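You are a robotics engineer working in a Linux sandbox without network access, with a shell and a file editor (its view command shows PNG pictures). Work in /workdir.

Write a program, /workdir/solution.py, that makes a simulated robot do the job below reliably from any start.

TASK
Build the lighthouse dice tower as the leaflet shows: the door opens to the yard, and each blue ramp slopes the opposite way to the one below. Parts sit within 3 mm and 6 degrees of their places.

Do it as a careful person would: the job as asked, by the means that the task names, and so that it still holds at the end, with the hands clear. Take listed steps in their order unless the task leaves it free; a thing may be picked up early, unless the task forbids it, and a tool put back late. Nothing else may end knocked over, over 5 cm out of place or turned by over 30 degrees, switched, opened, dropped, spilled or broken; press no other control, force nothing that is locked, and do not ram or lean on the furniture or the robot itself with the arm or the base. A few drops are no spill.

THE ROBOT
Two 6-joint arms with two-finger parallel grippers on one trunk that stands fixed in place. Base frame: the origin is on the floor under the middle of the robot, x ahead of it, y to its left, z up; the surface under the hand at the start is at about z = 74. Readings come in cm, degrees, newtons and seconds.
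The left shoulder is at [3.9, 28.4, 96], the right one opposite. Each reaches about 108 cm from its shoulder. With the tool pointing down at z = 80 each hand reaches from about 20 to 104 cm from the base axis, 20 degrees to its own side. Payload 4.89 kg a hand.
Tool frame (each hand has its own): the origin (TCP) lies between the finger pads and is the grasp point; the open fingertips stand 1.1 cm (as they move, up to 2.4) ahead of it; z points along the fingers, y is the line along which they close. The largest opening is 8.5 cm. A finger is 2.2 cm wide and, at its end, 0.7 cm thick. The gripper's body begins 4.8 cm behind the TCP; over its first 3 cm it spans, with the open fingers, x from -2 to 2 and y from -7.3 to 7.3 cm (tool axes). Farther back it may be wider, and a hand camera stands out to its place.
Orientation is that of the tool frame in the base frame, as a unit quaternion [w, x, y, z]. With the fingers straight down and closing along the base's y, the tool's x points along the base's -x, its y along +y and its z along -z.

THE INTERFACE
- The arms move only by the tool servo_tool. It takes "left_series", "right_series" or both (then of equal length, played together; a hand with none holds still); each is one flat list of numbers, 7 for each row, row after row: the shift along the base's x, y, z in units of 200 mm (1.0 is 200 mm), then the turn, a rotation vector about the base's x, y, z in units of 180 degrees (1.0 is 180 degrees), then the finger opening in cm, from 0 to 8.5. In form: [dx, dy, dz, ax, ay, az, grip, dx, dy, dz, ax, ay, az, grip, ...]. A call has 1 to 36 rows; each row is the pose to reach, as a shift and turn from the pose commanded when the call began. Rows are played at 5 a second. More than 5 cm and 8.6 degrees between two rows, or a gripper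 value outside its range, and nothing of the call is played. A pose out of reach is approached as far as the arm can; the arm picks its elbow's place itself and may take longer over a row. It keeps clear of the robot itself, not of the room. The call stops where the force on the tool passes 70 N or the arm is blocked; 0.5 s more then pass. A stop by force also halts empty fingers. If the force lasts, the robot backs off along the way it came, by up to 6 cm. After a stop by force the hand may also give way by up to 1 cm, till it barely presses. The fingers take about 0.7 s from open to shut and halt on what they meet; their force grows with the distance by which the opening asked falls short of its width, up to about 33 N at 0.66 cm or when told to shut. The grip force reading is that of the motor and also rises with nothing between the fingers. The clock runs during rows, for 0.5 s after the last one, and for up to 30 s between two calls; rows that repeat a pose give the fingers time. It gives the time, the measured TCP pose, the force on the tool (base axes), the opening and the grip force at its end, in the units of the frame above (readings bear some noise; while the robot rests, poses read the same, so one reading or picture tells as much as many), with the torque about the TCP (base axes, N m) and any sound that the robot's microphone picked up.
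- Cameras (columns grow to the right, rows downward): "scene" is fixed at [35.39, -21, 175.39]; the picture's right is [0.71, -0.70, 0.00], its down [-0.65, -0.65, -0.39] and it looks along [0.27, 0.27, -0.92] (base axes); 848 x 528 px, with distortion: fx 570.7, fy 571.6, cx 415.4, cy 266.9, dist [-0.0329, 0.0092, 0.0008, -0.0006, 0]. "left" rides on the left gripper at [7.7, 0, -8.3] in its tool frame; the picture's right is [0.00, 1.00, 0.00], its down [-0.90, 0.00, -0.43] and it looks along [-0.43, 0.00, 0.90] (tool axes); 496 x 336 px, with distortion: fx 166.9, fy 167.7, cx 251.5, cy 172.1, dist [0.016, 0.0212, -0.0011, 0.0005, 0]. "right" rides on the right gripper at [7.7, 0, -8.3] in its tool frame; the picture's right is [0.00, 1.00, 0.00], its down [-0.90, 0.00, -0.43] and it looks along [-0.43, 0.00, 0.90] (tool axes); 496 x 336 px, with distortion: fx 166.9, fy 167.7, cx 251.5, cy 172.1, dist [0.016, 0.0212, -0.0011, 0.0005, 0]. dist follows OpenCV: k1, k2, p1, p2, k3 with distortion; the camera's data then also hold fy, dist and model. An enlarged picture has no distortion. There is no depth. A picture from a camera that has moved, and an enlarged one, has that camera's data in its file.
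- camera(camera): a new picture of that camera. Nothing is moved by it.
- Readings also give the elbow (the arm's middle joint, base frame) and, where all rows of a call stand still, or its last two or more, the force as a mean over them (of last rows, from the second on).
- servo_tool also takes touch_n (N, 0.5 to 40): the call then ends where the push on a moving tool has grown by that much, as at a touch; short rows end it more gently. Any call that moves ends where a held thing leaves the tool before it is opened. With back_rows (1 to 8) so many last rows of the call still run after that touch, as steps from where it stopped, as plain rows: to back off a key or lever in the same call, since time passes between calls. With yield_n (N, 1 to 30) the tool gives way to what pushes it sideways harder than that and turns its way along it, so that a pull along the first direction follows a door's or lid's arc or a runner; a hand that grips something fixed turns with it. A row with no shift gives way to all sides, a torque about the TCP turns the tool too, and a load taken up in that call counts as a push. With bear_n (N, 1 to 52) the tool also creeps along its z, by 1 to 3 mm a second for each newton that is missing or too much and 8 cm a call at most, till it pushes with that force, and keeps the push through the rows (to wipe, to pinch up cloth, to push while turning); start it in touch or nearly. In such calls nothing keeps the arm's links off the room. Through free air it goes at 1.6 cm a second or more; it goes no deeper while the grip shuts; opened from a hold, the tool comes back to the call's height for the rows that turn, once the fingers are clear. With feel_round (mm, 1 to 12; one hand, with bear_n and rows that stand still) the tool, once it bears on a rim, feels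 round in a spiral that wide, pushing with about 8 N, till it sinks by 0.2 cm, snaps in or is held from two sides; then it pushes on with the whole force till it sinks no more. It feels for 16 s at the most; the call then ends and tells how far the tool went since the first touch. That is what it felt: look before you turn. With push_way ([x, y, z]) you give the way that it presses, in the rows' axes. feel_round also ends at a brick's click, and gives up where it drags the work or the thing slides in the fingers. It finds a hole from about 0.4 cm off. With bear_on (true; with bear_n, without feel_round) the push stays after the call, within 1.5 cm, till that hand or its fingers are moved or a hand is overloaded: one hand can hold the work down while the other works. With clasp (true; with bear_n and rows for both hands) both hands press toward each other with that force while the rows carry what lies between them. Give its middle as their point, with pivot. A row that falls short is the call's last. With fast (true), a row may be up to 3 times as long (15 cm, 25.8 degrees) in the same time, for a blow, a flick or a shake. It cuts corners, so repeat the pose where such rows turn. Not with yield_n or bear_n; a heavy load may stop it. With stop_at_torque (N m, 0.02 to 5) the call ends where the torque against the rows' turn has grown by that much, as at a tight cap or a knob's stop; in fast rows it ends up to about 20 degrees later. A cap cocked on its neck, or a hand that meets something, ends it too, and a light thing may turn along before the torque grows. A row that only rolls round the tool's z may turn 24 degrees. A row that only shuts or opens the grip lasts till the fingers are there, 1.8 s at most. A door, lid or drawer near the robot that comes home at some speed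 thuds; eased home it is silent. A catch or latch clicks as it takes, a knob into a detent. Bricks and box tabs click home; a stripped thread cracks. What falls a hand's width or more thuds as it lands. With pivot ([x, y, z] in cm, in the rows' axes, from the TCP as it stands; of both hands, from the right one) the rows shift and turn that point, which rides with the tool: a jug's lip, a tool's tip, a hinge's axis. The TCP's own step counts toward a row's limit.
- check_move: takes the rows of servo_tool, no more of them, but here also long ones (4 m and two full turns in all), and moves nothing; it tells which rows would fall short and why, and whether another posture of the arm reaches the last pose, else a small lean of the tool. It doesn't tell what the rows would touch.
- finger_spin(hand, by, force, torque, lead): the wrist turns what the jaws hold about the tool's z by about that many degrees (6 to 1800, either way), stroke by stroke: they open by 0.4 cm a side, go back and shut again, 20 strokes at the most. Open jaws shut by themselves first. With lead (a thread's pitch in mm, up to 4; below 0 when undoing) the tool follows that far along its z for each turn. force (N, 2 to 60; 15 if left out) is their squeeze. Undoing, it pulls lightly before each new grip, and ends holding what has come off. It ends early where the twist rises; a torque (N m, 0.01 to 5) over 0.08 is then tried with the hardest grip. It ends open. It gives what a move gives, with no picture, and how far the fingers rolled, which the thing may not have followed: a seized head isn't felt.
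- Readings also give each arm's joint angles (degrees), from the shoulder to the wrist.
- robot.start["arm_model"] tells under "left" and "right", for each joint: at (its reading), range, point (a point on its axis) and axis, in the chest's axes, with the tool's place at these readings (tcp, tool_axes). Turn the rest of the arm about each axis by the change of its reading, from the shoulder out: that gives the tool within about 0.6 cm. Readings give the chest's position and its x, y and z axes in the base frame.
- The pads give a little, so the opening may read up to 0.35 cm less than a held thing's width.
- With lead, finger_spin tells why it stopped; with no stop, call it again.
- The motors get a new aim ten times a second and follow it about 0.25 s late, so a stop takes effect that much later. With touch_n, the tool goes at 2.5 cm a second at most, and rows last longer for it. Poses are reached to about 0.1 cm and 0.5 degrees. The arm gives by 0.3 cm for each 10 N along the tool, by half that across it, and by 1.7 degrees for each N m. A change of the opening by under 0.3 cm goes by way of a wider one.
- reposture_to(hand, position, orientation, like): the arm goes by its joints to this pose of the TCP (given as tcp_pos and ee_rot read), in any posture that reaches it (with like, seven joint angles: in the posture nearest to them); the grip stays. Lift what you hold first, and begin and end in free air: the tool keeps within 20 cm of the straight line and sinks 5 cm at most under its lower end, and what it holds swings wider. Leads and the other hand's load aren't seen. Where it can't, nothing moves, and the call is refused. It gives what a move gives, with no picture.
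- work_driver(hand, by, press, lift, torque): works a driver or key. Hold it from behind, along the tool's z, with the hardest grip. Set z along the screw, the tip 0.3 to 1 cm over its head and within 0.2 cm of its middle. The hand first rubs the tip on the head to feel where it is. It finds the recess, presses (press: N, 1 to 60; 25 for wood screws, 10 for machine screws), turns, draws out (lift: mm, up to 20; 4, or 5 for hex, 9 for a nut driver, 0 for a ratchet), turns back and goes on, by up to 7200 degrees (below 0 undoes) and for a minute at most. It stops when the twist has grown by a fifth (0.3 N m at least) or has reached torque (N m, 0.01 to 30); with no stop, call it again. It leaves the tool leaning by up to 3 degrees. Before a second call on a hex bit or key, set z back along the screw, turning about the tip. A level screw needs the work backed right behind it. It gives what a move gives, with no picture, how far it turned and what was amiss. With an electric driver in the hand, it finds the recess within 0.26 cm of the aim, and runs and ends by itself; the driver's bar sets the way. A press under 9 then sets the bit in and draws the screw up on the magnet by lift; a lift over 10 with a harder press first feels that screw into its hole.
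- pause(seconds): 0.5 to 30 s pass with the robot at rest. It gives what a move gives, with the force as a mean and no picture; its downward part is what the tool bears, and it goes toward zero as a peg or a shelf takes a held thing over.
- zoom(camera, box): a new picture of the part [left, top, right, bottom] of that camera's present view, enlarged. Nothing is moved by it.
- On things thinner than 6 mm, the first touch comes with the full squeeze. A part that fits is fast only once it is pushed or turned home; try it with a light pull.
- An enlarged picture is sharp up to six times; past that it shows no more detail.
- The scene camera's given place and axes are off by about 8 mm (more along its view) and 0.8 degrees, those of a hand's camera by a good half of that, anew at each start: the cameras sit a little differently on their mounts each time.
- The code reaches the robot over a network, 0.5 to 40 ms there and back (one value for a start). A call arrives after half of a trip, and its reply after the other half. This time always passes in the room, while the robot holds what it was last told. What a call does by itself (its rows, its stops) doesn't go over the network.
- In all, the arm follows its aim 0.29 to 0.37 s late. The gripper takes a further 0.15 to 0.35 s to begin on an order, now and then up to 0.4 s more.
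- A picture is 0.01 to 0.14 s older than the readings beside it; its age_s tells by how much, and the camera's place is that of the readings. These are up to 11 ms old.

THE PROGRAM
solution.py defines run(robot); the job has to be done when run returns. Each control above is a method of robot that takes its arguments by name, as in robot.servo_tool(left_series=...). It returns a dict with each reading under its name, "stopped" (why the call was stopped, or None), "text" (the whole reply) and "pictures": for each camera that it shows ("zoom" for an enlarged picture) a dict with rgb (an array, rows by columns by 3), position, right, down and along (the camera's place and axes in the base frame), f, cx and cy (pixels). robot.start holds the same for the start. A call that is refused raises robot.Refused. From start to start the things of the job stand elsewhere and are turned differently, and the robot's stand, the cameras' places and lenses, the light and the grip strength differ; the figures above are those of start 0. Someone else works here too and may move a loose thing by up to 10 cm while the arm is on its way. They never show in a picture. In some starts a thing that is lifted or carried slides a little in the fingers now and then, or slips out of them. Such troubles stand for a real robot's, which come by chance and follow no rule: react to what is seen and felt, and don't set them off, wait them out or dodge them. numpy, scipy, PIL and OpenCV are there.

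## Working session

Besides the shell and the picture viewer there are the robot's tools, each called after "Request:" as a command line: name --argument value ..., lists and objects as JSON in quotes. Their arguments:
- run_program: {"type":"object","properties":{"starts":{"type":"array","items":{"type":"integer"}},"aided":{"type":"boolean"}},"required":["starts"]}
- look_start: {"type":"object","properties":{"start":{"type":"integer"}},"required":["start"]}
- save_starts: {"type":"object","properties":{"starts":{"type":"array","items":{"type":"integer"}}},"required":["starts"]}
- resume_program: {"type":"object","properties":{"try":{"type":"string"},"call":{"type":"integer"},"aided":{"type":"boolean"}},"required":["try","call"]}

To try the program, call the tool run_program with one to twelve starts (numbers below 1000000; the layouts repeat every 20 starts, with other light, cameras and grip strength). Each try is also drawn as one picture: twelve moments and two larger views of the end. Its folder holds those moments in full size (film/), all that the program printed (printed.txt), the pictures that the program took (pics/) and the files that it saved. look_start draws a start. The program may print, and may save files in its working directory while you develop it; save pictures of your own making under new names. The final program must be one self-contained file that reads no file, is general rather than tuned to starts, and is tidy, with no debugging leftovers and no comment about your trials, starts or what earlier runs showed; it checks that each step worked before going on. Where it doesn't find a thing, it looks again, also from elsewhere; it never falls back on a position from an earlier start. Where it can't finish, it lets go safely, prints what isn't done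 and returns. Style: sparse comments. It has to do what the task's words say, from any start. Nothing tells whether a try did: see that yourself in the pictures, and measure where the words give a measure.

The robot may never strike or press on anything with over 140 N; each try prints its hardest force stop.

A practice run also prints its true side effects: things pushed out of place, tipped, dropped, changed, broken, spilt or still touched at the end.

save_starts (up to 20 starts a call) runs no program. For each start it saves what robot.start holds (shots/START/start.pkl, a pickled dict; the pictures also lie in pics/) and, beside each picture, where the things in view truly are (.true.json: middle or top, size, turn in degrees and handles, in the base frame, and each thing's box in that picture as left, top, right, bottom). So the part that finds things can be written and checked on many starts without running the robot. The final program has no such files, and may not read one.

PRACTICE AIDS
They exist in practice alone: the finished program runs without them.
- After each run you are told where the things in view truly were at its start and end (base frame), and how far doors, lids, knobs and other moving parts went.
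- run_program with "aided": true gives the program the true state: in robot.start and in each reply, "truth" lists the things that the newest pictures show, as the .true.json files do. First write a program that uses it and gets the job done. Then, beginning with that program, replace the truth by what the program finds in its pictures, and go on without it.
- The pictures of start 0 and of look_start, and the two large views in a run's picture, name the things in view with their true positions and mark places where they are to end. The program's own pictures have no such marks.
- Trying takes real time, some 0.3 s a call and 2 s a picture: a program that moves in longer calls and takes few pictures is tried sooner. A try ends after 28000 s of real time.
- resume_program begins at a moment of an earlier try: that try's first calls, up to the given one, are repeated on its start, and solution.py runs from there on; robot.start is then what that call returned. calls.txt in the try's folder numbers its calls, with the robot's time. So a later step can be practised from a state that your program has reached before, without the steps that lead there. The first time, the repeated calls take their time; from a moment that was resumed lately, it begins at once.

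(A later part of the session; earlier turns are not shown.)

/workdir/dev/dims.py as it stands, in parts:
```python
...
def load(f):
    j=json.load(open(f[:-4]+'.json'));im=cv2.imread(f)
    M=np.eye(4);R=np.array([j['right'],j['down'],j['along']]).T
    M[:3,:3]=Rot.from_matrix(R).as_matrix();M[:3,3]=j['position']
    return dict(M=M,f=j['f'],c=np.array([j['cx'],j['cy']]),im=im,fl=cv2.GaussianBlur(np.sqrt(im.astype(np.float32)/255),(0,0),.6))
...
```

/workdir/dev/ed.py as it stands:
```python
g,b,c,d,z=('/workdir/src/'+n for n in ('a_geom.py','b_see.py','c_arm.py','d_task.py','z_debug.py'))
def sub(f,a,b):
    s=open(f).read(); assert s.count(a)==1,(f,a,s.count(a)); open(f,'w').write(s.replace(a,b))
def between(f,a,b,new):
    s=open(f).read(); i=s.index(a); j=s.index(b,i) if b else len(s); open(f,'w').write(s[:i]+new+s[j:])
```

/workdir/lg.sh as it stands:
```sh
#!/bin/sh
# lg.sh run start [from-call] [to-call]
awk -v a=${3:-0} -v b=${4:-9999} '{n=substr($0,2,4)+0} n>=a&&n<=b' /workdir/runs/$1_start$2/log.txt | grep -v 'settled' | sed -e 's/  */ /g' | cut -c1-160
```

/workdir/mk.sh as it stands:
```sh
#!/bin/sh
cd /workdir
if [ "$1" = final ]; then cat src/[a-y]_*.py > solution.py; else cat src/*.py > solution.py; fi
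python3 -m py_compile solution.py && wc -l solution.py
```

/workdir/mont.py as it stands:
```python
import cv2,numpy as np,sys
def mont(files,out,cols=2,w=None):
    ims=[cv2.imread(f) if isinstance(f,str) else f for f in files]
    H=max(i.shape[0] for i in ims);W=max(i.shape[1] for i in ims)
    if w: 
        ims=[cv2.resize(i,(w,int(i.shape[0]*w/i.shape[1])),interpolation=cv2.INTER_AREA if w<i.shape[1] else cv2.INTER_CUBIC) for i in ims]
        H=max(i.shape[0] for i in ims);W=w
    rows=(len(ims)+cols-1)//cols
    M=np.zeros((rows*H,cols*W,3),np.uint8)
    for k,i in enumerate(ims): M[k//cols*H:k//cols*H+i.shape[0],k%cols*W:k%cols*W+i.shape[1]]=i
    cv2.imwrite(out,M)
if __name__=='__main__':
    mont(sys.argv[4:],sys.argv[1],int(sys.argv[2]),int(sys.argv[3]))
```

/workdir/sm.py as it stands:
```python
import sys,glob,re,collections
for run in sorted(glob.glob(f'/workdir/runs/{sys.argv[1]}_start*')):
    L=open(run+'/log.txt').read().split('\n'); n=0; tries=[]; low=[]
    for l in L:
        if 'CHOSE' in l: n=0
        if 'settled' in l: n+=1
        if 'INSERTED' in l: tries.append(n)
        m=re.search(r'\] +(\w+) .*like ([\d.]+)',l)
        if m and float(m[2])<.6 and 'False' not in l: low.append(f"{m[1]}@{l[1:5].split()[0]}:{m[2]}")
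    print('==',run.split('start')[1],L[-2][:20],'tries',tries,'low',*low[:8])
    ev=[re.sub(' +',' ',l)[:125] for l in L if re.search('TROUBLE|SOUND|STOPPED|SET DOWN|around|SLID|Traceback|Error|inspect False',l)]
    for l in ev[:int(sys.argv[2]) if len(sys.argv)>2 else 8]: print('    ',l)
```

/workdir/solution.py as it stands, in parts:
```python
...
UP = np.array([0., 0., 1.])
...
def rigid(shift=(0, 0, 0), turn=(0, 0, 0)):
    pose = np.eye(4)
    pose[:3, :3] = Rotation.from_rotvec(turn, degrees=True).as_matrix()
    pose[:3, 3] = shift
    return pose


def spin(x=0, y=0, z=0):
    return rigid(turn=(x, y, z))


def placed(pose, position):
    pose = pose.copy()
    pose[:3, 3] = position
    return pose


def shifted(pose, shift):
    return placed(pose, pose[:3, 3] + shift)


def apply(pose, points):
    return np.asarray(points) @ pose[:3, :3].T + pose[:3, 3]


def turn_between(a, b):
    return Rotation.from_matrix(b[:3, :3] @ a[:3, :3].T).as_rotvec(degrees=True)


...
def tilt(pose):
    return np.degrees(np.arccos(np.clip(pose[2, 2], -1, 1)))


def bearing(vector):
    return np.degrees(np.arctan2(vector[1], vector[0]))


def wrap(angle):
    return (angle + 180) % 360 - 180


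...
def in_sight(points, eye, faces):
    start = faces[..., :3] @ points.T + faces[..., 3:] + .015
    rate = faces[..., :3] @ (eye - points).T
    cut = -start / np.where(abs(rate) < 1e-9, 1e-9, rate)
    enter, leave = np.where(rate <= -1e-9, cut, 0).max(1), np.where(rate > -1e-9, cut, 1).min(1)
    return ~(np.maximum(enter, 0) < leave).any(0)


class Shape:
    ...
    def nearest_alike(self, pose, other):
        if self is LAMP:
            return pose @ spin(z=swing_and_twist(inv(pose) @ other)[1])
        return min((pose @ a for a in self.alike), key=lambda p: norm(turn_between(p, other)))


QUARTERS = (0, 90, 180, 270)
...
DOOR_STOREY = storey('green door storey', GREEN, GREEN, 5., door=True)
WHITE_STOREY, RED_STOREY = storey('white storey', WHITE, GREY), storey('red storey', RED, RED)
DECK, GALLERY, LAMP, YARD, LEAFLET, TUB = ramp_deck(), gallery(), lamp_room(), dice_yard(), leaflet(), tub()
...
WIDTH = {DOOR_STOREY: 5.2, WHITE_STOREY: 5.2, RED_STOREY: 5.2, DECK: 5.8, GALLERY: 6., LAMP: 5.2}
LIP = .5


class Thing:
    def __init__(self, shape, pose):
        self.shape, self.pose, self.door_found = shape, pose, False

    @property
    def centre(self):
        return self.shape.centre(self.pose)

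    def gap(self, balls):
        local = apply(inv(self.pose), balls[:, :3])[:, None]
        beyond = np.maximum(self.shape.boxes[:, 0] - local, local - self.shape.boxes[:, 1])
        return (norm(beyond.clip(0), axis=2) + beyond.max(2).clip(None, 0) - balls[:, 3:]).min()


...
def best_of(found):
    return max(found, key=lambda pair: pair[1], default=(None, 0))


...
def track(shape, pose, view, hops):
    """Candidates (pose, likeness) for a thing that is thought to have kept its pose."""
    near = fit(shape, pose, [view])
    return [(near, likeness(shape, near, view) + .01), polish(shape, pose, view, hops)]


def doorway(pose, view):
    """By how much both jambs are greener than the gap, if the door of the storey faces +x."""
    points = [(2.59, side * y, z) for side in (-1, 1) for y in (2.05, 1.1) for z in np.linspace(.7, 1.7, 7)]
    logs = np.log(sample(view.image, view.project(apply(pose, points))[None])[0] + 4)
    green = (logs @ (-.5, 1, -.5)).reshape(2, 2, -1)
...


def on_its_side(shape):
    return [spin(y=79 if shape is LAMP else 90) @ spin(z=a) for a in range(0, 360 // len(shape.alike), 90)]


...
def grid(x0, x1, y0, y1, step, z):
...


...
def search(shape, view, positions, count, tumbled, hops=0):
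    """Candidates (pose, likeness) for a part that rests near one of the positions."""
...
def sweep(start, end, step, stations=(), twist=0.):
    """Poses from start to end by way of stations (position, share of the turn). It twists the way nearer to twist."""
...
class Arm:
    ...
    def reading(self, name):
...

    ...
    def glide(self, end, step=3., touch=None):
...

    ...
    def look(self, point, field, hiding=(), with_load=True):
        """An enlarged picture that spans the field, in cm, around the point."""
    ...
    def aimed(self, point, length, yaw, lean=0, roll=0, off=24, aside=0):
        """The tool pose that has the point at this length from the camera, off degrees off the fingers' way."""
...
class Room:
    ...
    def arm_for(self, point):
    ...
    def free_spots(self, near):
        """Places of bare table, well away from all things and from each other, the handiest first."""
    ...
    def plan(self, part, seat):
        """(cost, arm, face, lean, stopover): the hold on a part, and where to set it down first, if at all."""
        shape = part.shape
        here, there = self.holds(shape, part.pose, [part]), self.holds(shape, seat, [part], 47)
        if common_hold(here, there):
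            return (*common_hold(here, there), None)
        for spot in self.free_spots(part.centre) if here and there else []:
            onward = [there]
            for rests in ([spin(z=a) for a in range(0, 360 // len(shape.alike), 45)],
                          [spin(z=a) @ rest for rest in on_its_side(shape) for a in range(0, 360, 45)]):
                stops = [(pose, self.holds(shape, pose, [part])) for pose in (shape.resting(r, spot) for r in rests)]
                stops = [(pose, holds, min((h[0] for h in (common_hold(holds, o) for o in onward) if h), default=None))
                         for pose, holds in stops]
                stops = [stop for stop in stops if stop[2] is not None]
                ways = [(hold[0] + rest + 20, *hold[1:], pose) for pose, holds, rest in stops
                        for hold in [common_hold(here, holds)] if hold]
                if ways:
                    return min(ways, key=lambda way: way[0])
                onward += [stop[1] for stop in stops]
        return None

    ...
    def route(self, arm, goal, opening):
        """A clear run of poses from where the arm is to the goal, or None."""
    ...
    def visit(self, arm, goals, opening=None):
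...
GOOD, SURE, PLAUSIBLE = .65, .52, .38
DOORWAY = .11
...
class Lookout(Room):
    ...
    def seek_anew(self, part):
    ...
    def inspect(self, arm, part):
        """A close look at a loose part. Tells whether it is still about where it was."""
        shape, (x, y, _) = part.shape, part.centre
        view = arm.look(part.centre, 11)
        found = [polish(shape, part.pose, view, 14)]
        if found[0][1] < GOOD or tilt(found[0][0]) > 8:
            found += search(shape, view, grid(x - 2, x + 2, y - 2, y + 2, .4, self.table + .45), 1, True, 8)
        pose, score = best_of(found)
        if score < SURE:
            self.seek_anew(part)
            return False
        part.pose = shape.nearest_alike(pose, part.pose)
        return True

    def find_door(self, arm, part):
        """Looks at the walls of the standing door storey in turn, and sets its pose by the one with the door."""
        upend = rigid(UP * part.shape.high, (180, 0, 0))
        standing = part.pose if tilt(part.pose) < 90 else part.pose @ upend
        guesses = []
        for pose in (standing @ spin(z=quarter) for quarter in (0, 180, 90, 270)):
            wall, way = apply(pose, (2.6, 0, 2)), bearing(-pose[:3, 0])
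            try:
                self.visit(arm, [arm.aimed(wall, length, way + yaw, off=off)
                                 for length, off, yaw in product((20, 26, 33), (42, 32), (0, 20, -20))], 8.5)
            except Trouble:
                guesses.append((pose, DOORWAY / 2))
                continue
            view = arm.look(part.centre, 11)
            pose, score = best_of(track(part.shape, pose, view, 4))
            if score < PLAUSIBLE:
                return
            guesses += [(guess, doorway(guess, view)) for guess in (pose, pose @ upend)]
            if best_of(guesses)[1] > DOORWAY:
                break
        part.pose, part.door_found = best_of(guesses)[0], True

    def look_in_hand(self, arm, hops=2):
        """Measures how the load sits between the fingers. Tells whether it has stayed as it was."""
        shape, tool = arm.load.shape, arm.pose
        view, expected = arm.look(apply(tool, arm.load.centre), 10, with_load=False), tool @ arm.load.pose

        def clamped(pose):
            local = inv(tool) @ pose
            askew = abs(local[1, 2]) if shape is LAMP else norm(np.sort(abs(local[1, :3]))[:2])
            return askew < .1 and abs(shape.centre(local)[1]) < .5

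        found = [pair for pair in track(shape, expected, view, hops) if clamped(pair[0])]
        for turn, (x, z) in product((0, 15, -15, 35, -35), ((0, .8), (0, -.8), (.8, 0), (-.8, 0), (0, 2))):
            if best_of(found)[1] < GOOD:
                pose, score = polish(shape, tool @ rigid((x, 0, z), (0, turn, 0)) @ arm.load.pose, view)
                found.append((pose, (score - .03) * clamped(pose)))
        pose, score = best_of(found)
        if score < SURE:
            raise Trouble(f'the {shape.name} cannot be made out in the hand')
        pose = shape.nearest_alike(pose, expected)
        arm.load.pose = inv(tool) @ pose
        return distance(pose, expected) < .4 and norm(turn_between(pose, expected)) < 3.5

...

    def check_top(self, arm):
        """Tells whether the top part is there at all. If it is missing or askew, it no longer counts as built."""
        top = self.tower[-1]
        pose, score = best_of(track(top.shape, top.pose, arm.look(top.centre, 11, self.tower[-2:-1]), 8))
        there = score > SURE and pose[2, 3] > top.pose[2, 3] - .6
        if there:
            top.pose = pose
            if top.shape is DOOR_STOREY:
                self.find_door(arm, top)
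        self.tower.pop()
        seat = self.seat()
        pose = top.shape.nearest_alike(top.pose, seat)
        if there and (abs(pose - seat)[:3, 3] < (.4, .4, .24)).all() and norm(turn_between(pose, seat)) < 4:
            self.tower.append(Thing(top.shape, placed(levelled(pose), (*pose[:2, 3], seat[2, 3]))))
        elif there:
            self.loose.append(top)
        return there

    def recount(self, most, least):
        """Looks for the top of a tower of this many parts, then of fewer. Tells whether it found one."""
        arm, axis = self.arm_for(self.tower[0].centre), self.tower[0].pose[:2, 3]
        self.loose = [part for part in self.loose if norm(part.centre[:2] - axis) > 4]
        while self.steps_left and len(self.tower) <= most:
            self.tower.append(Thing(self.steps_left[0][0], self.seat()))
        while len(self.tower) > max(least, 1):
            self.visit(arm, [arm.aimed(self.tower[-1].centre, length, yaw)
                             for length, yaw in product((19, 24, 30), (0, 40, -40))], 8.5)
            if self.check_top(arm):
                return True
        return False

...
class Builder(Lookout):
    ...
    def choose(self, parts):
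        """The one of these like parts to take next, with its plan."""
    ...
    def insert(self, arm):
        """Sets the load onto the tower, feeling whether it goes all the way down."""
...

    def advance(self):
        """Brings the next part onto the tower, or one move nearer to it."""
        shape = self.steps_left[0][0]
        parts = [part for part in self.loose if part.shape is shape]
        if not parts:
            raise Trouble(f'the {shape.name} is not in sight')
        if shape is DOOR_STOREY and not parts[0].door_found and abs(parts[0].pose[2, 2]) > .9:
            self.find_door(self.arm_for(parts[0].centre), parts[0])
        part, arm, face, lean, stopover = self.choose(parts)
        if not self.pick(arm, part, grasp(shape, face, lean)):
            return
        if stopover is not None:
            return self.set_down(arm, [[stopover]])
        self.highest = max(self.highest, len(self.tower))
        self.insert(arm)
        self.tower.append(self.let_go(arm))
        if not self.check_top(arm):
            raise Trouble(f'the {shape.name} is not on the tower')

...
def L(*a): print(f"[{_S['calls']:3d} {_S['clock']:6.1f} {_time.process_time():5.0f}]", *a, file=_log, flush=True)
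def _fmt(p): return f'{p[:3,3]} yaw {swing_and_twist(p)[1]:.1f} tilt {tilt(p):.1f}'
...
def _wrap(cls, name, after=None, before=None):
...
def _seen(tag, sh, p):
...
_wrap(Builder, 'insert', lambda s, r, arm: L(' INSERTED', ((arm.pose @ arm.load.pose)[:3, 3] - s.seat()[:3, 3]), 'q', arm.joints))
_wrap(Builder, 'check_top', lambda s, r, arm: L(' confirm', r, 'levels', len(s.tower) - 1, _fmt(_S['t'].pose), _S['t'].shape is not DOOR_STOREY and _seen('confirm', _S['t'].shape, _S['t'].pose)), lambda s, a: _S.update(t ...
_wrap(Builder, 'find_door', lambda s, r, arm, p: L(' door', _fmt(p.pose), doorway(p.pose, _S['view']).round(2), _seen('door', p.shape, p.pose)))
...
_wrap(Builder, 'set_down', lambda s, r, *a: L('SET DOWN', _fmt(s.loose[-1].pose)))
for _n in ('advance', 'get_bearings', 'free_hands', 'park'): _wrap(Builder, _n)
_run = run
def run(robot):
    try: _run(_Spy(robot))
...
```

```bash
cd /workdir/dev && python3 - <<'E'
from ed import *
sub(g,"""class Thing:
    def __init__(self, shape, pose):
        self.shape, self.pose, self.door_found = shape, pose, False
""","""# Turns that leave these parts looking much the same from above.
UPENDED = {shape: rigid(UP * height, (180, 0, 0)) for shape, height in ((DOOR_STOREY, 5), (DECK, 1.8), (GALLERY, 2.6))}


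class Thing:
    def __init__(self, shape, pose):
        self.shape, self.pose, self.seen_from_side = shape, pose, False
""")
sub(g,"LIP = .5\n\n\n#","LIP = .5\n\n#")
sub(b,"""def on_its_side(shape):
    return [spin(y=79 if shape is LAMP else 90) @ spin(z=a)""","""def on_its_side(shape, lean=90):
    return [spin(y=79 if shape is LAMP else lean) @ spin(z=a)""")
sub(d,"""        for spot in self.free_spots(part.centre) if here and there else []:
""","""        sides = on_its_side(shape, 70 if shape is DECK else 90)  # a deck left leaning tips over the right way up
        for spot in self.free_spots(part.centre) if here and there else []:
""")
sub(d,"for rest in on_its_side(shape) for a in range(0, 360, 45)]):","for rest in sides for a in range(0, 360, 45)]):")
between(d,"    def find_door(self","    def look_in_hand(",'''    def side_view(self, arm, part, ways):
        """A slanting picture of a part, taken along one of these bearings past the other things."""
        others = [thing for thing in self.loose + self.tower[1:] if thing is not part]
        points = apply(part.pose, part.shape.points[::8])

        def hidden(tool):
            eye = (tool @ arm.camera)[:3, 3]
            clear = [in_sight(apply(inv(t.pose), points), apply(inv(t.pose), eye), t.shape.faces) for t in others]
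            return round(4 * (1 - np.all(clear, axis=0).mean()))

        self.visit(arm, sorted((arm.aimed(part.centre, length, way + yaw, off=off) for length, off, yaw, way in
                                product((20, 26, 33), (42, 32), (0, 20, -20), ways)), key=hidden), 8.5)
        return arm.look(part.centre, 11, others)

    def find_door(self, arm, part):
        """Looks at the walls of the standing door storey in turn, and sets its pose by the one with the door."""
        upended, guesses = UPENDED[part.shape], []
        standing = part.pose if tilt(part.pose) < 90 else part.pose @ upended
        for pose in (standing @ spin(z=quarter) for quarter in (0, 180, 90, 270)):
            try:
                view = self.side_view(arm, part, [bearing(-pose[:3, 0])])
            except Trouble:
                guesses.append((pose, DOORWAY / 2))
                continue
            pose, score = best_of(track(part.shape, pose, view, 4))
            if score < PLAUSIBLE:
                return False
            guesses += [(guess, doorway(guess, view)) for guess in (pose, pose @ upended)]
            if best_of(guesses)[1] > DOORWAY:
                break
        part.pose = best_of(guesses)[0]
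        return True

    def find_way_up(self, arm, part):
        """Looks at a deck or the gallery from the side, and sets its pose by which way up it lies."""
        ways = [bearing(part.pose[:3, 1]) + a for a in QUARTERS[::2 if part.shape is DECK else 1]]
        view = self.side_view(arm, part, sorted(ways, key=lambda way: abs(wrap(way))))
        starts = part.pose, part.pose @ UPENDED[part.shape]
        pose, score = best_of(pair for start in starts for pair in track(part.shape, start, view, 8))
        if score > SURE:
            part.pose = pose
        return score > SURE

    def look_from_side(self, arm, part):
        """Settles what a view from above leaves open. Tells whether the part is still there."""
        if part.shape not in UPENDED or part.seen_from_side or abs(part.pose[2, 2]) < .8:
            return True
        part.seen_from_side = (self.find_door if part.shape is DOOR_STOREY else self.find_way_up)(arm, part)
        return part.seen_from_side

''')
sub(d,"""            if top.shape is DOOR_STOREY:
                self.find_door(arm, top)
""","""            if top.shape is DOOR_STOREY or thorough:
                self.look_from_side(arm, top)
""")
sub(d,"def check_top(self, arm):","def check_top(self, arm, thorough=False):")
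sub(d,"""            if self.check_top(arm):
                return True
""","""            if self.check_top(arm, len(self.tower) > known):
                return True
""")
sub(d,"""        arm, axis = self.arm_for(self.tower[0].centre), self.tower[0].pose[:2, 3]
""","""        arm, axis, known = self.arm_for(self.tower[0].centre), self.tower[0].pose[:2, 3], len(self.tower)
""")
sub(d,"""        if shape is DOOR_STOREY and not parts[0].door_found and abs(parts[0].pose[2, 2]) > .9:
            self.find_door(self.arm_for(parts[0].centre), parts[0])
        part, arm, face, lean, stopover = self.choose(parts)
""","""        for part in parts:
            if not self.look_from_side(self.arm_for(part.centre), part):
                return self.seek_anew(part)
        part, arm, face, lean, stopover = self.choose(parts)
""")
sub(d,"""        if found[0][1] < GOOD or tilt(found[0][0]) > 8:
            found += search(shape, view, grid(x - 2, x + 2, y - 2, y + 2, .4, self.table + .45), 1, True, 8)
""","""        if found[0][1] < GOOD or tilt(found[0][0]) > 8:
            nearby = grid(x - 2, x + 2, y - 2, y + 2, .4, self.table + .45)
            found += [(pose, score - .1 * (part.seen_from_side and pose[:3, 2] @ part.pose[:3, 2] < 0))
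                      for pose, score in search(shape, view, nearby, 1, True, 8)]
""")
sub(d,"""        part.pose = shape.nearest_alike(pose, part.pose)
        return True
""","""        pose = shape.nearest_alike(pose, part.pose)
        part.seen_from_side &= norm(turn_between(pose, part.pose)) < 30
        part.pose = pose
        return True
""")
sub(d,"""        self.insert(arm)
""","""        self.insert(arm)
        self.centre_on_yard(arm)
""")
sub(d,"    def advance(self):",'''    def centre_on_yard(self, arm):
        """Takes up the play of the joint toward the yard's axis, so that the tower does not drift off it."""
        off = (self.tower[0].pose - arm.pose @ arm.load.pose)[:3, 3] * (1, 1, 0)
        if len(self.tower) > 1 and norm(off) > .06:
            arm.glide(shifted(arm.pose, off.clip(-.12, .12)))

    def advance(self):''')
sub(z,"_wrap(Builder, 'check_top', lambda s, r, arm: L(","_wrap(Builder, 'check_top', lambda s, r, arm, *a: L(")
sub(z,"lambda s, a: _S.update(t=s.tower[-1]))","lambda s, *a: _S.update(t=s.tower[-1]))")
sub(z,"for _n in ('advance',","""def _both(p):
    v = _S['view']; return [round(float(best_of(track(p.shape, q, v, 8))[1]), 2) for q in (p.pose, p.pose @ UPENDED[p.shape])]
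_wrap(Builder, 'find_way_up', lambda s, r, arm, p: L(' wayup', r, p.shape.name, _fmt(p.pose), _both(p), _seen('wayup', p.shape, p.pose)))
_wrap(Builder, 'centre_on_yard', lambda s, r, arm: L(' centred', _S['off'][:2], (s.tower[0].pose - arm.pose @ arm.load.pose)[:2, 3], arm.reading('contact_force')), lambda s, arm: _S.update(off=(s.tower[0].pose - arm.pose @ arm.load.pose)[:3, 3]))
INJECT = {}
exec(open('/workdir/src/inject.txt').read()) if False else None
for _n in ('advance',""")
sub(z,"exec(open('/workdir/src/inject.txt').read()) if False else None\n","")
s=open(z).read()
s=s.replace("_run = run\n",'''def _arm_fault(s, arm, part, hold):
    k = len(s.tower); _S['fault'] = None
    if k not in _S.setdefault('hit', set()) and _S.get('faults', 0) < 6:
        _S['hit'].add(k); u = _S['rng'].uniform()
        for name, p in INJECT.items():
            if 0 <= u < p and not (name == 'tumble' and part.shape is WHITE_STOREY): _S['fault'] = name
            u -= p
def _drop(arm, poses, why):
    _S['fault'] = None; _S['faults'] = _S.get('faults', 0) + 1; load, arm.load = arm.load, None
    L('INJECT', why, load.shape.name, _fmt(poses[0] @ load.pose))
    _play(arm, poses + [poses[-1]] * 3, WIDTH[load.shape] + 2); arm.load = load
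    _play(arm, [arm.pose] * 5, 0)
_play = Arm.play
def _faulty_play(arm, poses, grip=None, touch=None):
    f, b, rng = _S.get('fault'), _S['b'], _S['rng']
    if arm.load and arm.load is not _S.get('fresh'): _S['fresh'] = arm.load; return _play(arm, poses, grip, touch)
    if f and arm.load:
        if f == 'tumble':
            for _ in range(60):
                g = placed(rigid(turn=arm.pose[:3, 1] * rng.choice((-1, 1)) * rng.uniform(45, 75)) @ arm.pose, arm.pose[:3, 3] + (*rng.normal(size=2) * 3, rng.uniform(-2, 5)))
                r = b.route(arm, g, 8)
                if r: _play(arm, r); break
            _drop(arm, [arm.pose], f)
        if f == 'carry' and len(poses) > 5:
            k = rng.integers(2, len(poses) - 1); _play(arm, poses[:k]); _drop(arm, poses[k:k + 4], f)
        if f == 'over' and touch:
            _play(arm, sweep(arm.pose, shifted(arm.pose, (*rng.normal(size=2) * .3, -rng.uniform(0, 1))), 3)); _drop(arm, [arm.pose], f)
    return _play(arm, poses, grip, touch)
Arm.play = _faulty_play
_wrap(Builder, 'pick', None, _arm_fault)
_wrap(Builder, 'work', None, lambda s: _S.update(b=s, rng=np.random.default_rng(int(abs(s.arms[0].camera[:3, 3].sum() + s.arms[0].lens['f'] + s.arms[0].lens['cx']) * 1000))))
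_run = run
''')
s=s.replace("INJECT = {}","INJECT = dict(tumble=.45, carry=.2, over=.15)")
open(z,'w').write(s)
E
cd .. && ./mk.sh && sed -i 's/TROUBLE|SOUND/INJECT|wayup|TROUBLE|SOUND/' sm.py && grep -n "door_found" solution.py
```

```text
1567 solution.py
```

Request:
run_program --starts '[201,202,203,205,208,210,213,219]' --aided true

```text
start 201: the program ran to its end; ended at 403 s after 190 calls; force stops 0; side effects: none; picture: runs/015_start201/film.png
truly, at the start (base frame, cm): green door storey middle [51.4, -15.9, 77.4], turned 121.0 degrees; ramp deck middle [75.3, 38.6, 75.6], turned -178.0 degrees; white storey middle [69.5, 17.0, 76.0], turned 75.0 degrees; ramp deck middle [43.3, -8.1, 75.6], turned -3.0 degrees; red storey middle [49.5, 34.1, 76.9], turned -86.0 degrees; ramp deck middle [75.2, -15.7, 75.6], turned -104.0 degrees; white storey middle [64.8, -3.0, 76.9], turned -84.0 degrees; black gallery middle [64.2, 29.4, 76.2], turned 14.0 degrees; yellow lamp room middle [67.7, 6.3, 76.6], turned -152.0 degrees; purple parts board middle [59.3, -14.0, 74.4], turned -90.0 degrees; yellow t-shirt middle [65.6, -38.4, 77.6]; blue parts board middle [59.3, 38.0, 74.4], turned -90.0 degrees; blue wash tub middle [64.8, -38.8, 76.2], turned 90.0 degrees; dice yard middle [56.8, 12.0, 75.9], turned -90.0 degrees; lighthouse leaflet middle [84.3, 12.0, 87.3], turned -90.0 degrees; red t-shirt middle [64.0, 62.4, 77.6]
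truly, at the end (base frame, cm): green door storey middle [56.7, 17.5, 77.9], turned -90.0 degrees; ramp deck middle [75.3, 38.6, 75.6], turned -178.0 degrees; white storey middle [69.5, 17.0, 76.0], turned 75.0 degrees; ramp deck middle [43.3, -8.1, 75.6], turned -3.0 degrees; red storey middle [49.5, 34.1, 76.9], turned -86.0 degrees; ramp deck middle [75.2, -15.7, 75.6], turned -104.0 degrees; white storey middle [64.8, -3.0, 76.9], turned -84.0 degrees; black gallery middle [64.2, 29.4, 76.2], turned 14.0 degrees; yellow lamp room middle [67.7, 6.3, 76.6], turned -152.0 degrees; red t-shirt middle [64.0, 62.4, 77.6]; blue parts board middle [59.3, 38.0, 74.4], turned -90.0 degrees; yellow t-shirt middle [65.6, -38.4, 77.6]; blue wash tub middle [64.8, -38.8, 76.2], turned 90.0 degrees; white wash tub middle [64.8, 62.8, 76.2], turned 90.0 degrees
Not done: no clear way for the right arm. Still to be set on: ramp deck, white storey, ramp deck, red storey, ramp deck, white storey, black gallery, lamp room

start 202: the program did not end by itself; ended at 647 s after 445 calls; force stops 0; side effects: none; picture: runs/015_start202/film.png
truly, at the start (base frame, cm): green door storey middle [53.5, -7.8, 77.4], turned -105.0 degrees; ramp deck middle [51.1, 41.0, 76.5], turned 67.0 degrees; white storey middle [50.4, 25.6, 76.9], turned 180.0 degrees; ramp deck middle [46.1, -24.1, 76.1], turned -165.0 degrees; red storey middle [62.6, 29.9, 76.9], turned -168.0 degrees; ramp deck middle [43.3, 1.9, 75.6], turned 108.0 degrees; white storey middle [54.8, -18.0, 76.9], turned 174.0 degrees; black gallery middle [68.5, 5.7, 75.3], turned 2.0 degrees; yellow lamp room middle [84.0, -24.0, 76.6], turned -165.0 degrees; yellow t-shirt middle [65.6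, -43.4, 77.6]; blue parts board middle [59.3, 33.0, 74.4], turned -90.0 degrees; blue wash tub middle [64.8, -43.8, 76.2], turned 90.0 degrees; red t-shirt middle [64.0, 57.4, 77.6]; purple parts board middle [59.3, -19.0, 74.4], turned -90.0 degrees; white wash tub middle [64.8, 57.8, 76.2], turned 90.0 degrees; lighthouse leaflet middle [84.7, 11.0, 87.3], turned -89.0 degrees
truly, at the end (base frame, cm): green door storey middle [47.9, 0.4, 77.6], turned 77.0 degrees; ramp deck middle [51.1, 41.0, 76.5], turned 67.0 degrees; white storey middle [50.4, 25.6, 76.9], turned 180.0 degrees; ramp deck middle [46.1, -24.1, 76.1], turned -165.0 degrees; red storey middle [62.6, 29.9, 76.9], turned -168.0 degrees; ramp deck middle [42.5, 2.3, 75.6], turned 111.0 degrees; white storey middle [54.8, -18.0, 76.9], turned 174.0 degrees; black gallery middle [68.5, 5.7, 75.3], turned 2.0 degrees; yellow lamp room middle [84.0, -24.0, 76.6], turned -165.0 degrees; red t-shirt middle [64.0, 57.4, 77.6]; purple parts board middle [59.3, -19.0, 74.4], turned -90.0 degrees; lighthouse leaflet middle [84.7, 11.0, 87.3], turned -89.0 degrees; white wash tub middle [64.8, 57.8, 76.2], turned 90.0 degrees; blue parts board middle [59.3, 33.0, 74.4], turned -90.0 degrees; dice yard middle [56.8, 7.0, 75.9], turned -90.0 degrees

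start 203: the program ran to its end; ended at 1449 s after 541 calls; force stops 0; side effects: none; picture: runs/015_start203/film.png
truly, at the start (base frame, cm): green door storey middle [53.0, 9.1, 76.5], turned 162.0 degrees; ramp deck middle [52.9, -6.3, 75.6], turned 12.0 degrees; white storey middle [76.8, 34.9, 76.9], turned 125.0 degrees; ramp deck middle [50.3, -22.5, 75.6], turned 42.0 degrees; red storey middle [59.9, 28.6, 76.9], turned 73.0 degrees; ramp deck middle [62.3, -31.1, 76.5], turned -35.0 degrees; white storey middle [83.4, -24.8, 76.5], turned 13.0 degrees; black gallery middle [70.1, 23.9, 76.2], turned 105.0 degrees; yellow lamp room middle [80.1, 6.8, 76.6], turned -130.0 degrees; purple parts board middle [69.4, -23.4, 74.4], turned -93.0 degrees; blue parts board middle [66.8, 27.4, 74.4], turned -88.0 degrees; dice yard middle [66.8, 2.0, 75.9], turned -90.0 degrees; red t-shirt middle [74.0, 52.4, 77.6]; white wash tub middle [74.8, 52.8, 76.2], turned 90.0 degrees
truly, at the end (base frame, cm): green door storey middle [66.8, 7.4, 77.9], turned -90.0 degrees; ramp deck middle [66.9, 7.4, 81.5], turned 90.0 degrees; white storey middle [66.9, 7.4, 83.2], turned -180.0 degrees; ramp deck middle [66.8, 7.4, 91.1], turned 90.0 degrees; red storey middle [66.8, 7.3, 87.9], turned 180.0 degrees; ramp deck middle [66.9, 7.4, 86.3], turned -90.0 degrees; white storey middle [66.9, 7.4, 92.7], turned 0.0 degrees; black gallery middle [66.9, 7.4, 95.5], turned 90.0 degrees; yellow lamp room middle [66.9, 7.4, 97.6], turned -165.0 degrees; red t-shirt middle [74.0, 52.5, 77.6]

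start 205: the program ran to its end; ended at 1669 s after 551 calls; force stops 0; side effects: none; picture: runs/015_start205/film.png
truly, at the start (base frame, cm): green door storey middle [43.7, 6.3, 76.5], turned 113.0 degrees; ramp deck middle [43.2, 24.0, 75.6], turned -12.0 degrees; white storey middle [60.9, 47.1, 76.9], turned 88.0 degrees; ramp deck middle [47.0, -13.8, 76.5], turned 153.0 degrees; red storey middle [57.3, 37.5, 76.9], turned -105.0 degrees; ramp deck middle [67.1, -19.6, 76.5], turned 136.0 degrees; white storey middle [56.8, -12.8, 76.9], turned 149.0 degrees; black gallery middle [69.3, 36.1, 76.2], turned 65.0 degrees; yellow lamp room middle [69.0, 6.1, 76.6], turned 175.0 degrees; purple parts board middle [56.3, -13.8, 74.4], turned -90.0 degrees; blue parts board middle [59.3, 38.0, 74.4], turned -90.0 degrees; dice yard middle [56.8, 12.0, 75.9], turned -90.0 degrees; red t-shirt middle [64.0, 62.4, 77.6]; yellow t-shirt middle [65.6, -38.4, 77.6]; white wash tub middle [64.8, 62.8, 76.2], turned 90.0 degrees; blue wash tub middle [64.8, -38.8, 76.2], turned 90.0 degrees
truly, at the end (base frame, cm): green door storey middle [46.6, 2.9, 76.5], turned -92.0 degrees; ramp deck middle [43.2, 24.0, 75.6], turned -12.0 degrees; white storey middle [60.9, 47.1, 76.9], turned 88.0 degrees; ramp deck middle [47.1, -13.8, 76.5], turned 152.0 degrees; red storey middle [57.3, 37.5, 76.9], turned -105.0 degrees; ramp deck middle [67.1, -19.7, 76.5], turned 136.0 degrees; white storey middle [56.9, -12.8, 76.9], turned 149.0 degrees; black gallery middle [69.3, 36.1, 76.2], turned 65.0 degrees; yellow lamp room middle [69.0, 6.1, 76.6], turned 175.0 degrees; red t-shirt middle [64.0, 62.4, 77.6]; yellow t-shirt middle [65.6, -38.4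, 77.6]; blue parts board middle [59.3, 38.0, 74.4], turned -90.0 degrees; blue wash tub middle [64.8, -38.8, 76.2], turned 90.0 degrees; white wash tub middle [64.8, 62.8, 76.2], turned 90.0 degrees
Not done: the fingers met something on the way to the green door storey. Still to be set on: green door storey, ramp deck, white storey, ramp deck, red storey, ramp deck, white storey, black gallery, lamp room

start 208: the program ran to its end; ended at 1575 s after 587 calls; force stops 0; side effects: none; picture: runs/015_start208/film.png
truly, at the start (base frame, cm): green door storey middle [66.0, -38.1, 77.4], turned 0.0 degrees; ramp deck middle [47.7, -16.1, 75.6], turned 162.0 degrees; white storey middle [64.5, 30.4, 76.9], turned 103.0 degrees; ramp deck middle [82.5, -29.5, 75.6], turned -87.0 degrees; red storey middle [53.5, 28.6, 76.9], turned 61.0 degrees; ramp deck middle [41.8, -33.1, 75.6], turned -4.0 degrees; white storey middle [67.8, -18.6, 76.9], turned 29.0 degrees; black gallery middle [73.8, 21.3, 76.2], turned 95.0 degrees; yellow lamp room middle [74.1, 3.8, 76.6], turned -75.0 degrees; purple parts board middle [64.3, -29.0, 74.4], turned -90.0 degrees; blue parts board middle [64.3, 23.0, 74.4], turned -90.0 degrees; yellow t-shirt middle [70.6, -53.4, 77.6]; blue wash tub middle [69.8, -53.8, 76.2], turned 90.0 degrees; dice yard middle [61.8, -3.0, 75.9], turned -90.0 degrees; red t-shirt middle [69.0, 47.4, 77.6]; white wash tub middle [69.8, 47.8, 76.2], turned 90.0 degrees
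truly, at the end (base frame, cm): green door storey middle [61.8, 2.5, 77.9], turned -90.0 degrees; ramp deck middle [63.3, -3.7, 76.3], turned 89.0 degrees; white storey middle [61.8, 2.6, 83.2], turned -179.0 degrees; ramp deck middle [61.8, 2.5, 81.5], turned 90.0 degrees; red storey middle [61.8, 2.5, 88.0], turned -90.0 degrees; ramp deck middle [61.8, 2.6, 86.3], turned -90.0 degrees; white storey middle [46.8, 5.3, 76.6], turned -173.0 degrees; black gallery middle [73.8, 21.3, 76.2], turned 95.0 degrees; yellow lamp room middle [74.1, 3.8, 76.6], turned -75.0 degrees; red t-shirt middle [69.1, 47.4, 77.6]; yellow t-shirt middle [70.6, -53.4, 77.6]; white wash tub middle [69.8, 47.8, 76.2], turned 90.0 degrees; blue wash tub middle [69.8, -53.8, 76.2], turned 90.0 degrees
Not done: the ramp deck is not in sight. Still to be set on: ramp deck, white storey, black gallery, lamp room

start 210: the program ran to its end; ended at 962 s after 451 calls; force stops 0; side effects: none; picture: runs/015_start210/film.png
truly, at the start (base frame, cm): green door storey middle [51.0, -32.8, 77.0], turned -115.0 degrees; ramp deck middle [43.4, 26.4, 75.6], turned -14.0 degrees; white storey middle [58.4, 30.6, 76.9], turned -43.0 degrees; ramp deck middle [82.7, -28.4, 75.6], turned 65.0 degrees; red storey middle [59.7, 18.3, 76.9], turned 96.0 degrees; ramp deck middle [76.8, -2.3, 75.6], turned -2.0 degrees; white storey middle [60.7, -24.6, 76.9], turned -116.0 degrees; black gallery middle [72.9, 32.0, 76.2], turned 81.0 degrees; yellow lamp room middle [47.3, -11.5, 76.6], turned -93.0 degrees; blue parts board middle [64.3, 28.0, 74.4], turned -90.0 degrees; dice yard middle [61.8, 2.0, 75.9], turned -90.0 degrees; yellow t-shirt middle [70.6, -48.4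, 77.6]; purple parts board middle [64.3, -24.0, 74.4], turned -90.0 degrees; blue wash tub middle [69.8, -48.8, 76.2], turned 90.0 degrees; lighthouse leaflet middle [92.3, 0.3, 87.3], turned -89.0 degrees; red t-shirt middle [69.0, 52.4, 77.6]
truly, at the end (base frame, cm): green door storey middle [61.8, 7.5, 77.9], turned -90.0 degrees; ramp deck middle [61.7, 7.6, 86.3], turned -91.0 degrees; white storey middle [61.8, 7.5, 83.2], turned -1.0 degrees; ramp deck middle [61.7, 7.6, 91.1], turned 89.0 degrees; red storey middle [61.7, 7.6, 87.9], turned 179.0 degrees; ramp deck middle [61.8, 7.5, 81.5], turned 89.0 degrees; white storey middle [61.7, 7.6, 92.7], turned -91.0 degrees; black gallery middle [61.8, 7.7, 95.5], turned 89.0 degrees; yellow lamp room middle [61.8, 7.7, 97.6], turned -34.0 degrees; red t-shirt middle [69.0, 52.4, 77.6]; yellow t-shirt middle [70.6, -48.4, 77.6]; blue wash tub middle [69.8, -48.8, 76.2], turned 90.0 degrees; white wash tub middle [69.8, 52.8, 76.2], turned 90.0 degrees

start 213: the program ran to its end; ended at 1331 s after 571 calls; force stops 0; side effects: none; picture: runs/015_start213/film.png
truly, at the start (base frame, cm): green door storey middle [84.9, 14.4, 76.5], turned -133.0 degrees; ramp deck middle [63.5, 27.8, 76.5], turned -146.0 degrees; white storey middle [76.8, 46.7, 76.9], turned 37.0 degrees; ramp deck middle [59.4, 13.3, 75.6], turned 172.0 degrees; red storey middle [65.4, 41.8, 76.9], turned 10.0 degrees; ramp deck middle [77.2, -14.7, 76.5], turned -47.0 degrees; white storey middle [52.7, -19.8, 76.0], turned 69.0 degrees; black gallery middle [73.1, 32.9, 76.2], turned -144.0 degrees; yellow lamp room middle [77.1, -4.9, 77.5], turned 167.0 degrees; purple parts board middle [74.3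, -14.0, 74.4], turned -90.0 degrees; blue parts board middle [74.3, 38.0, 74.4], turned -90.0 degrees; yellow t-shirt middle [80.6, -38.4, 77.6]; blue wash tub middle [79.8, -38.8, 76.2], turned 90.0 degrees; red t-shirt middle [79.0, 62.4, 77.6]; white wash tub middle [79.8, 62.8, 76.2], turned 90.0 degrees; dice yard middle [71.8, 12.0, 75.9], turned -90.0 degrees
truly, at the end (base frame, cm): green door storey middle [71.8, 17.4, 77.9], turned -89.0 degrees; ramp deck middle [71.7, 17.4, 81.5], turned 91.0 degrees; white storey middle [71.7, 17.4, 83.2], turned 91.0 degrees; ramp deck middle [71.7, 17.4, 86.3], turned -89.0 degrees; red storey middle [71.8, 17.3, 87.9], turned -89.0 degrees; ramp deck middle [71.8, 17.4, 91.1], turned 91.0 degrees; white storey middle [71.8, 17.4, 92.7], turned 92.0 degrees; black gallery middle [71.8, 17.4, 95.5], turned -179.0 degrees; yellow lamp room middle [71.8, 17.4, 97.6], turned 46.0 degrees

start 219: the program ran to its end; ended at 1768 s after 572 calls; force stops 0; side effects: none; picture: runs/015_start219/film.png
truly, at the start (base frame, cm): green door storey middle [49.9, -17.5, 76.5], turned -79.0 degrees; ramp deck middle [78.4, 2.0, 75.6], turned -61.0 degrees; white storey middle [60.0, 32.5, 76.9], turned 24.0 degrees; ramp deck middle [78.6, -9.5, 76.2], turned 148.0 degrees; red storey middle [47.8, 17.7, 76.0], turned -142.0 degrees; ramp deck middle [54.0, -28.0, 75.6], turned -65.0 degrees; white storey middle [51.1, -1.5, 76.0], turned -21.0 degrees; black gallery middle [67.1, 22.3, 76.2], turned -62.0 degrees; yellow lamp room middle [72.4, -32.1, 77.5], turned 104.0 degrees; purple parts board middle [69.3, -24.0, 74.4], turned -90.0 degrees; yellow t-shirt middle [75.6, -48.4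, 77.6]; blue wash tub middle [74.8, -48.8, 76.2], turned 90.0 degrees; dice yard middle [66.8, 2.0, 75.9], turned -90.0 degrees; blue parts board middle [69.3, 28.0, 74.4], turned -90.0 degrees; lighthouse leaflet middle [95.4, -1.3, 87.3], turned -86.0 degrees
truly, at the end (base frame, cm): green door storey middle [66.8, 7.5, 77.9], turned -90.0 degrees; ramp deck middle [82.5, -0.4, 76.4], turned -159.0 degrees; white storey middle [60.0, 32.5, 76.9], turned 24.0 degrees; ramp deck middle [66.7, 7.5, 81.5], turned 90.0 degrees; red storey middle [47.8, 17.7, 76.0], turned -142.0 degrees; ramp deck middle [68.4, -4.2, 77.0], turned -89.0 degrees; white storey middle [66.7, 7.5, 83.2], turned 0.0 degrees; black gallery middle [67.1, 22.3, 76.2], turned -62.0 degrees; yellow lamp room middle [72.4, -32.1, 77.5], turned 104.0 degrees; red t-shirt middle [74.0, 52.4, 77.6]
Not done: the ramp deck is not in sight. Still to be set on: ramp deck, red storey, ramp deck, white storey, black gallery, lamp room
```

```bash
cd /workdir; ./lg.sh 015 201 66 120 | cut -c1-140; echo ======; ./lg.sh 015 202 44 130 | cut -c1-140; tail -4 runs/015_start202/log.txt | cut -c1-150; cat runs/015_start202/printed.txt | tail -5
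```

```text
[ 88 162.7 40] confirm False levels 0 [56.67 17.47 75.4 ] yaw -89.7 tilt 0.0 False
[ 91 168.6 42] stock green door storey [ 51.88 -16.1 76.97] yaw -53.4 tilt 91.9
[ 91 168.6 42] around [ 52.28 -17.41 75.99] None
[ 91 168.6 42] REVIEWED 0 [56.67 17.47 74. ] yaw -89.7 tilt 0.0
[ 91 168.6 54] CHOSE green door storey [ 51.88 -16.1 76.97] yaw -53.4 tilt 91.9 right (0, -45) [42. 0. 73.99] yaw 0.0 tilt 0.0
[ 93 187.0 56] inspect True [ 51.48 -16.24 77.32] yaw 120.6 tilt 89.6 like 0.74 d=[-0.15 0.01 -0.16] yaw -59.0 tilt 90
[ 93 187.0 57] CHOSE green door storey [ 51.48 -16.24 77.32] yaw 120.6 tilt 89.6 right (180, -45) False
[ 95 191.4 59] inspect True [ 51.45 -16.23 77.25] yaw 120.9 tilt 89.7 like 0.70 d=[-0.18 0.02 -0.23] yaw -59.0 tilt 90
[101 203.6 60] inhand [0.636, -0.092, 1.613] [-2.42 -0.1 -3.37] yaw 179.6 tilt 45.4 5.23 like 0.66 d=[-0.13 -0.01 -0.19] yaw -172.0 tilt 90
[104 211.2 60] tower [56.74 17.55 73.99] yaw -90.1 tilt 0.0 moved [ 0.08 0.08 -0.01] like 0.66 d=[-0.07 0.05 0.04] yaw -90.0 tilt 0
[105 211.2 62] inhand [0.773, 0.057, 1.459] [-2.55 0.06 -3.22] yaw -180.0 tilt 45.2 5.23 like 0.63 d=[-0.05 0.07 0.02] yaw -89.0 tilt 0
[108 216.8 63] inhand [0.727, 0.045, 1.525] [-2.5 0.04 -3.28] yaw 179.3 tilt 45.3 5.23 like 0.54 d=[-0.05 0.09 0.04] yaw -90.0 tilt 1
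[113 225.8 63] touch at [56.79 17.07 79.49] short 0.4 [-0.3, 0.0, 0.0]
[113 225.8 63] INSERTED [-0.01 0.12 0.02] q [ 27.6 49.2 94.3 168.2 50.4 -54.1]
[113 225.8 63] centred [ 0.01 -0.12] [ 0.01 -0.12] [-0.3, 0.0, 0.0]
[118 232.6 65] door [56.66 17.51 75.3 ] yaw -89.7 tilt 0.0 0.34 like 0.79 d=[-0.04 0.01 -0.1 ] yaw -90.0 tilt 0
[118 232.6 65] confirm True levels 1 [56.66 17.51 75.3 ] yaw -89.7 tilt 0.0 False
======
[ 46 92.7 35] door [53.43 -7.65 74.86] yaw -105.4 tilt 0.2 0.78 like 0.82 d=[-0.07 0.15 -0.04] yaw -105.0 tilt 0
[ 46 92.7 36] CHOSE green door storey [53.43 -7.65 74.86] yaw -105.4 tilt 0.2 right (180, 0) False
[ 48 96.0 37] inspect True [53.41 -7.64 74.88] yaw -105.3 tilt 0.6 like 0.78 d=[-0.09 0.14 -0.02] yaw -105.0 tilt 0
[ 54 106.3 37] inhand [-0.083, 0.143, 2.017] [ 0.07 0.13 -4.52] yaw -180.0 tilt 0.3 5.2 like 0.76 d=[-0.07 0.19 -0.04] yaw -105.0 tilt 0
[ 55 110.4 37] INJECT tumble green door storey [ 50.84 -10.14 88.04] yaw -104.2 tilt 71.5
[ 56 112.4 37] SOUND heard: thud
[ 57 115.0 37] TROUBLE in play Trouble('the green door storey slipped out')
[ 61 125.5 38] confirm False levels 0 [56.72 12.59 75.38] yaw -90.0 tilt 0.0 False
[ 85 156.2 42] confirm False levels 0 [56.7 12.63 75.38] yaw -89.8 tilt 0.0 False
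[ 88 162.6 44] around [52.07 -6.06 75.98] None
[106 181.2 48] REVIEWED 0 [56.7 12.63 73.98] yaw -89.8 tilt 0.0
[106 181.2 48] TROUBLE in advance Trouble('the green door storey is not in sight')
[109 190.0 48] confirm False levels 0 [56.7 12.63 75.38] yaw -89.8 tilt 0.0 False
[409  600.1   123]  confirm False levels 0 [56.69 12.61 75.38] yaw -89.8 tilt 0.0 False
[426  615.1   132] REVIEWED 0 [56.69 12.61 73.98] yaw -89.8 tilt 0.0
[426  615.1   132] TROUBLE in advance Trouble('the green door storey is not in sight')
[429  629.1   133]  confirm False levels 0 [56.69 12.61 75.38] yaw -89.8 tilt 0.0 False
```

```bash
cd /workdir && grep -h wayup runs/015*/log.txt | sed -e 's/  */ /g' | sed -E 's/^\[[^]]*\] wayup //; s/ \[[-0-9. ]*\] yaw [-0-9.]* / /; s/like [0-9.]* d=\[[^]]*\] yaw [-0-9.]*/true/' | sort | uniq | cut -c1-80 | column -c 200
```

```text
bash: column: command not found
```

```bash
cd /workdir && grep -h wayup runs/015*/log.txt | sed -e 's/  */ /g' | sed -E 's/^\[[^]]*\] wayup //; s/ \[[-0-9. ]*\] yaw [-0-9.]* / /; s/like [0-9.]* d=\[[^]]*\] yaw [-0-9.]*/true/; s/ramp deck/D/; s/black gallery/G/; s/True/T/' | sort | paste -sd'|' | fold -w 220; ./lg.sh 015 201 119 135 | cut -c1-140; tail -3 runs/015_start202/calls.txt; R=runs/015_start202; python3 mont.py /tmp/m.png 3 520 $R/o088_around.jpg $R/film/11*.png runs/015_start205/film/11*.png runs/015_start208/film/11*.png runs/015_start219/film/11*.png runs/015_start201/film/11*.png
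```

```text
False D tilt 16.6 [0.19, 0.21] like 0.06 |False D tilt 27.4 [0.12, 0.21] like 0.04 |T D tilt 0.0 [0.8, 0.72] true tilt 0|T D tilt 0.1 [0.84, 0.76] true tilt 0|T D tilt 0.1 [0.86, 0.77] true tilt 0|T D tilt 0.2 [0.77, 0.6
8] true tilt 0|T D tilt 0.2 [0.8, 0.73] true tilt 0|T D tilt 0.2 [0.81, 0.72] true tilt 0|T D tilt 0.2 [0.81, 0.72] true tilt 0|T D tilt 0.2 [0.81, 0.73] true tilt 0|T D tilt 0.3 [0.82, 0.74] true tilt 0|T D tilt 0.3 [0.
85, 0.76] true tilt 0|T D tilt 0.4 [0.79, 0.71] true tilt 0|T D tilt 0.4 [0.79, 0.71] true tilt 0|T D tilt 0.4 [0.8, 0.71] true tilt 0|T D tilt 0.4 [0.8, 0.74] true tilt 0|T D tilt 0.4 [0.81, 0.73] true tilt 0|T D tilt 0
.4 [0.83, 0.75] true tilt 0|T D tilt 0.4 [0.84, 0.76] true tilt 0|T D tilt 0.5 [0.76, 0.68] true tilt 0|T D tilt 0.5 [0.77, 0.7] true tilt 0|T D tilt 0.5 [0.85, 0.76] true tilt 0|T D tilt 0.6 [0.8, 0.72] true tilt 0|T D 
tilt 0.6 [0.8, 0.72] true tilt 0|T D tilt 0.6 [0.81, 0.73] true tilt 0|T D tilt 0.6 [0.81, 0.74] true tilt 0|T D tilt 0.6 [0.82, 0.73] true tilt 0|T D tilt 0.8 [0.77, 0.7] true tilt 0|T D tilt 0.8 [0.8, 0.7] true tilt 0|
T D tilt 12.8 [0.75, 0.53] true tilt 13|T D tilt 158.8 [0.75, 0.67] true tilt 159|T D tilt 158.9 [0.81, 0.74] true tilt 159|T D tilt 21.1 [0.75, 0.79] true tilt 159|T D tilt 21.1 [0.76, 0.81] true tilt 159|T D tilt 5.3 [
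0.73, 0.64] true tilt 5|T D tilt 54.6 [0.57, 0.6] like 0.55 |T G tilt 0.1 [0.8, 0.56] true tilt 0|T G tilt 0.3 [0.76, 0.55] true tilt 0|T G tilt 0.3 [0.8, 0.57] true tilt 0|T G tilt 0.5 [0.81, 0.51] true tilt 0|T G tilt 
179.7 [0.72, 0.47] true tilt 180
[121 240.7 67] wayup True ramp deck [75.25 38.48 74. ] yaw -178.3 tilt 0.2 [0.8, 0.73] like 0.79 d=[-0.05 -0.12 0.05] yaw -178.0 tilt 0
[124 249.9 70] wayup True ramp deck [ 75.21 -15.79 73.92] yaw -103.6 tilt 0.2 [0.81, 0.72] like 0.80 d=[ 0. -0.08 -0.03] yaw -104.0 tilt 0
[124 249.9 70] TROUBLE in find_way_up Trouble('no clear way for the right arm')
[129 263.1 72] door [56.66 17.56 75.39] yaw -89.5 tilt 0.1 0.52 like 0.83 d=[-0.03 0.06 -0.01] yaw -90.0 tilt 0
[129 263.1 72] confirm True levels 1 [56.66 17.56 75.39] yaw -89.5 tilt 0.1 False
[129 263.1 72] REVIEWED 1 [56.74 17.55 73.99] yaw -90.1 tilt 0.0
[130 267.4 72] TROUBLE in find_way_up Trouble('no clear way for the right arm')
[134 274.6 73] door [56.65 17.51 75.39] yaw -89.5 tilt 0.1 0.5 like 0.84 d=[-0.05 0.02 -0.01] yaw -90.0 tilt 0
[134 274.6 73] confirm True levels 1 [56.65 17.51 75.39] yaw -89.5 tilt 0.1 False
[134 274.6 73] REVIEWED 1 [56.74 17.55 73.99] yaw -90.1 tilt 0.0
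[135 278.9 74] TROUBLE in find_way_up Trouble('no clear way for the right arm')
443 643.5 s zoom
444 646.5 s servo_tool
445 646.6 s zoom
```

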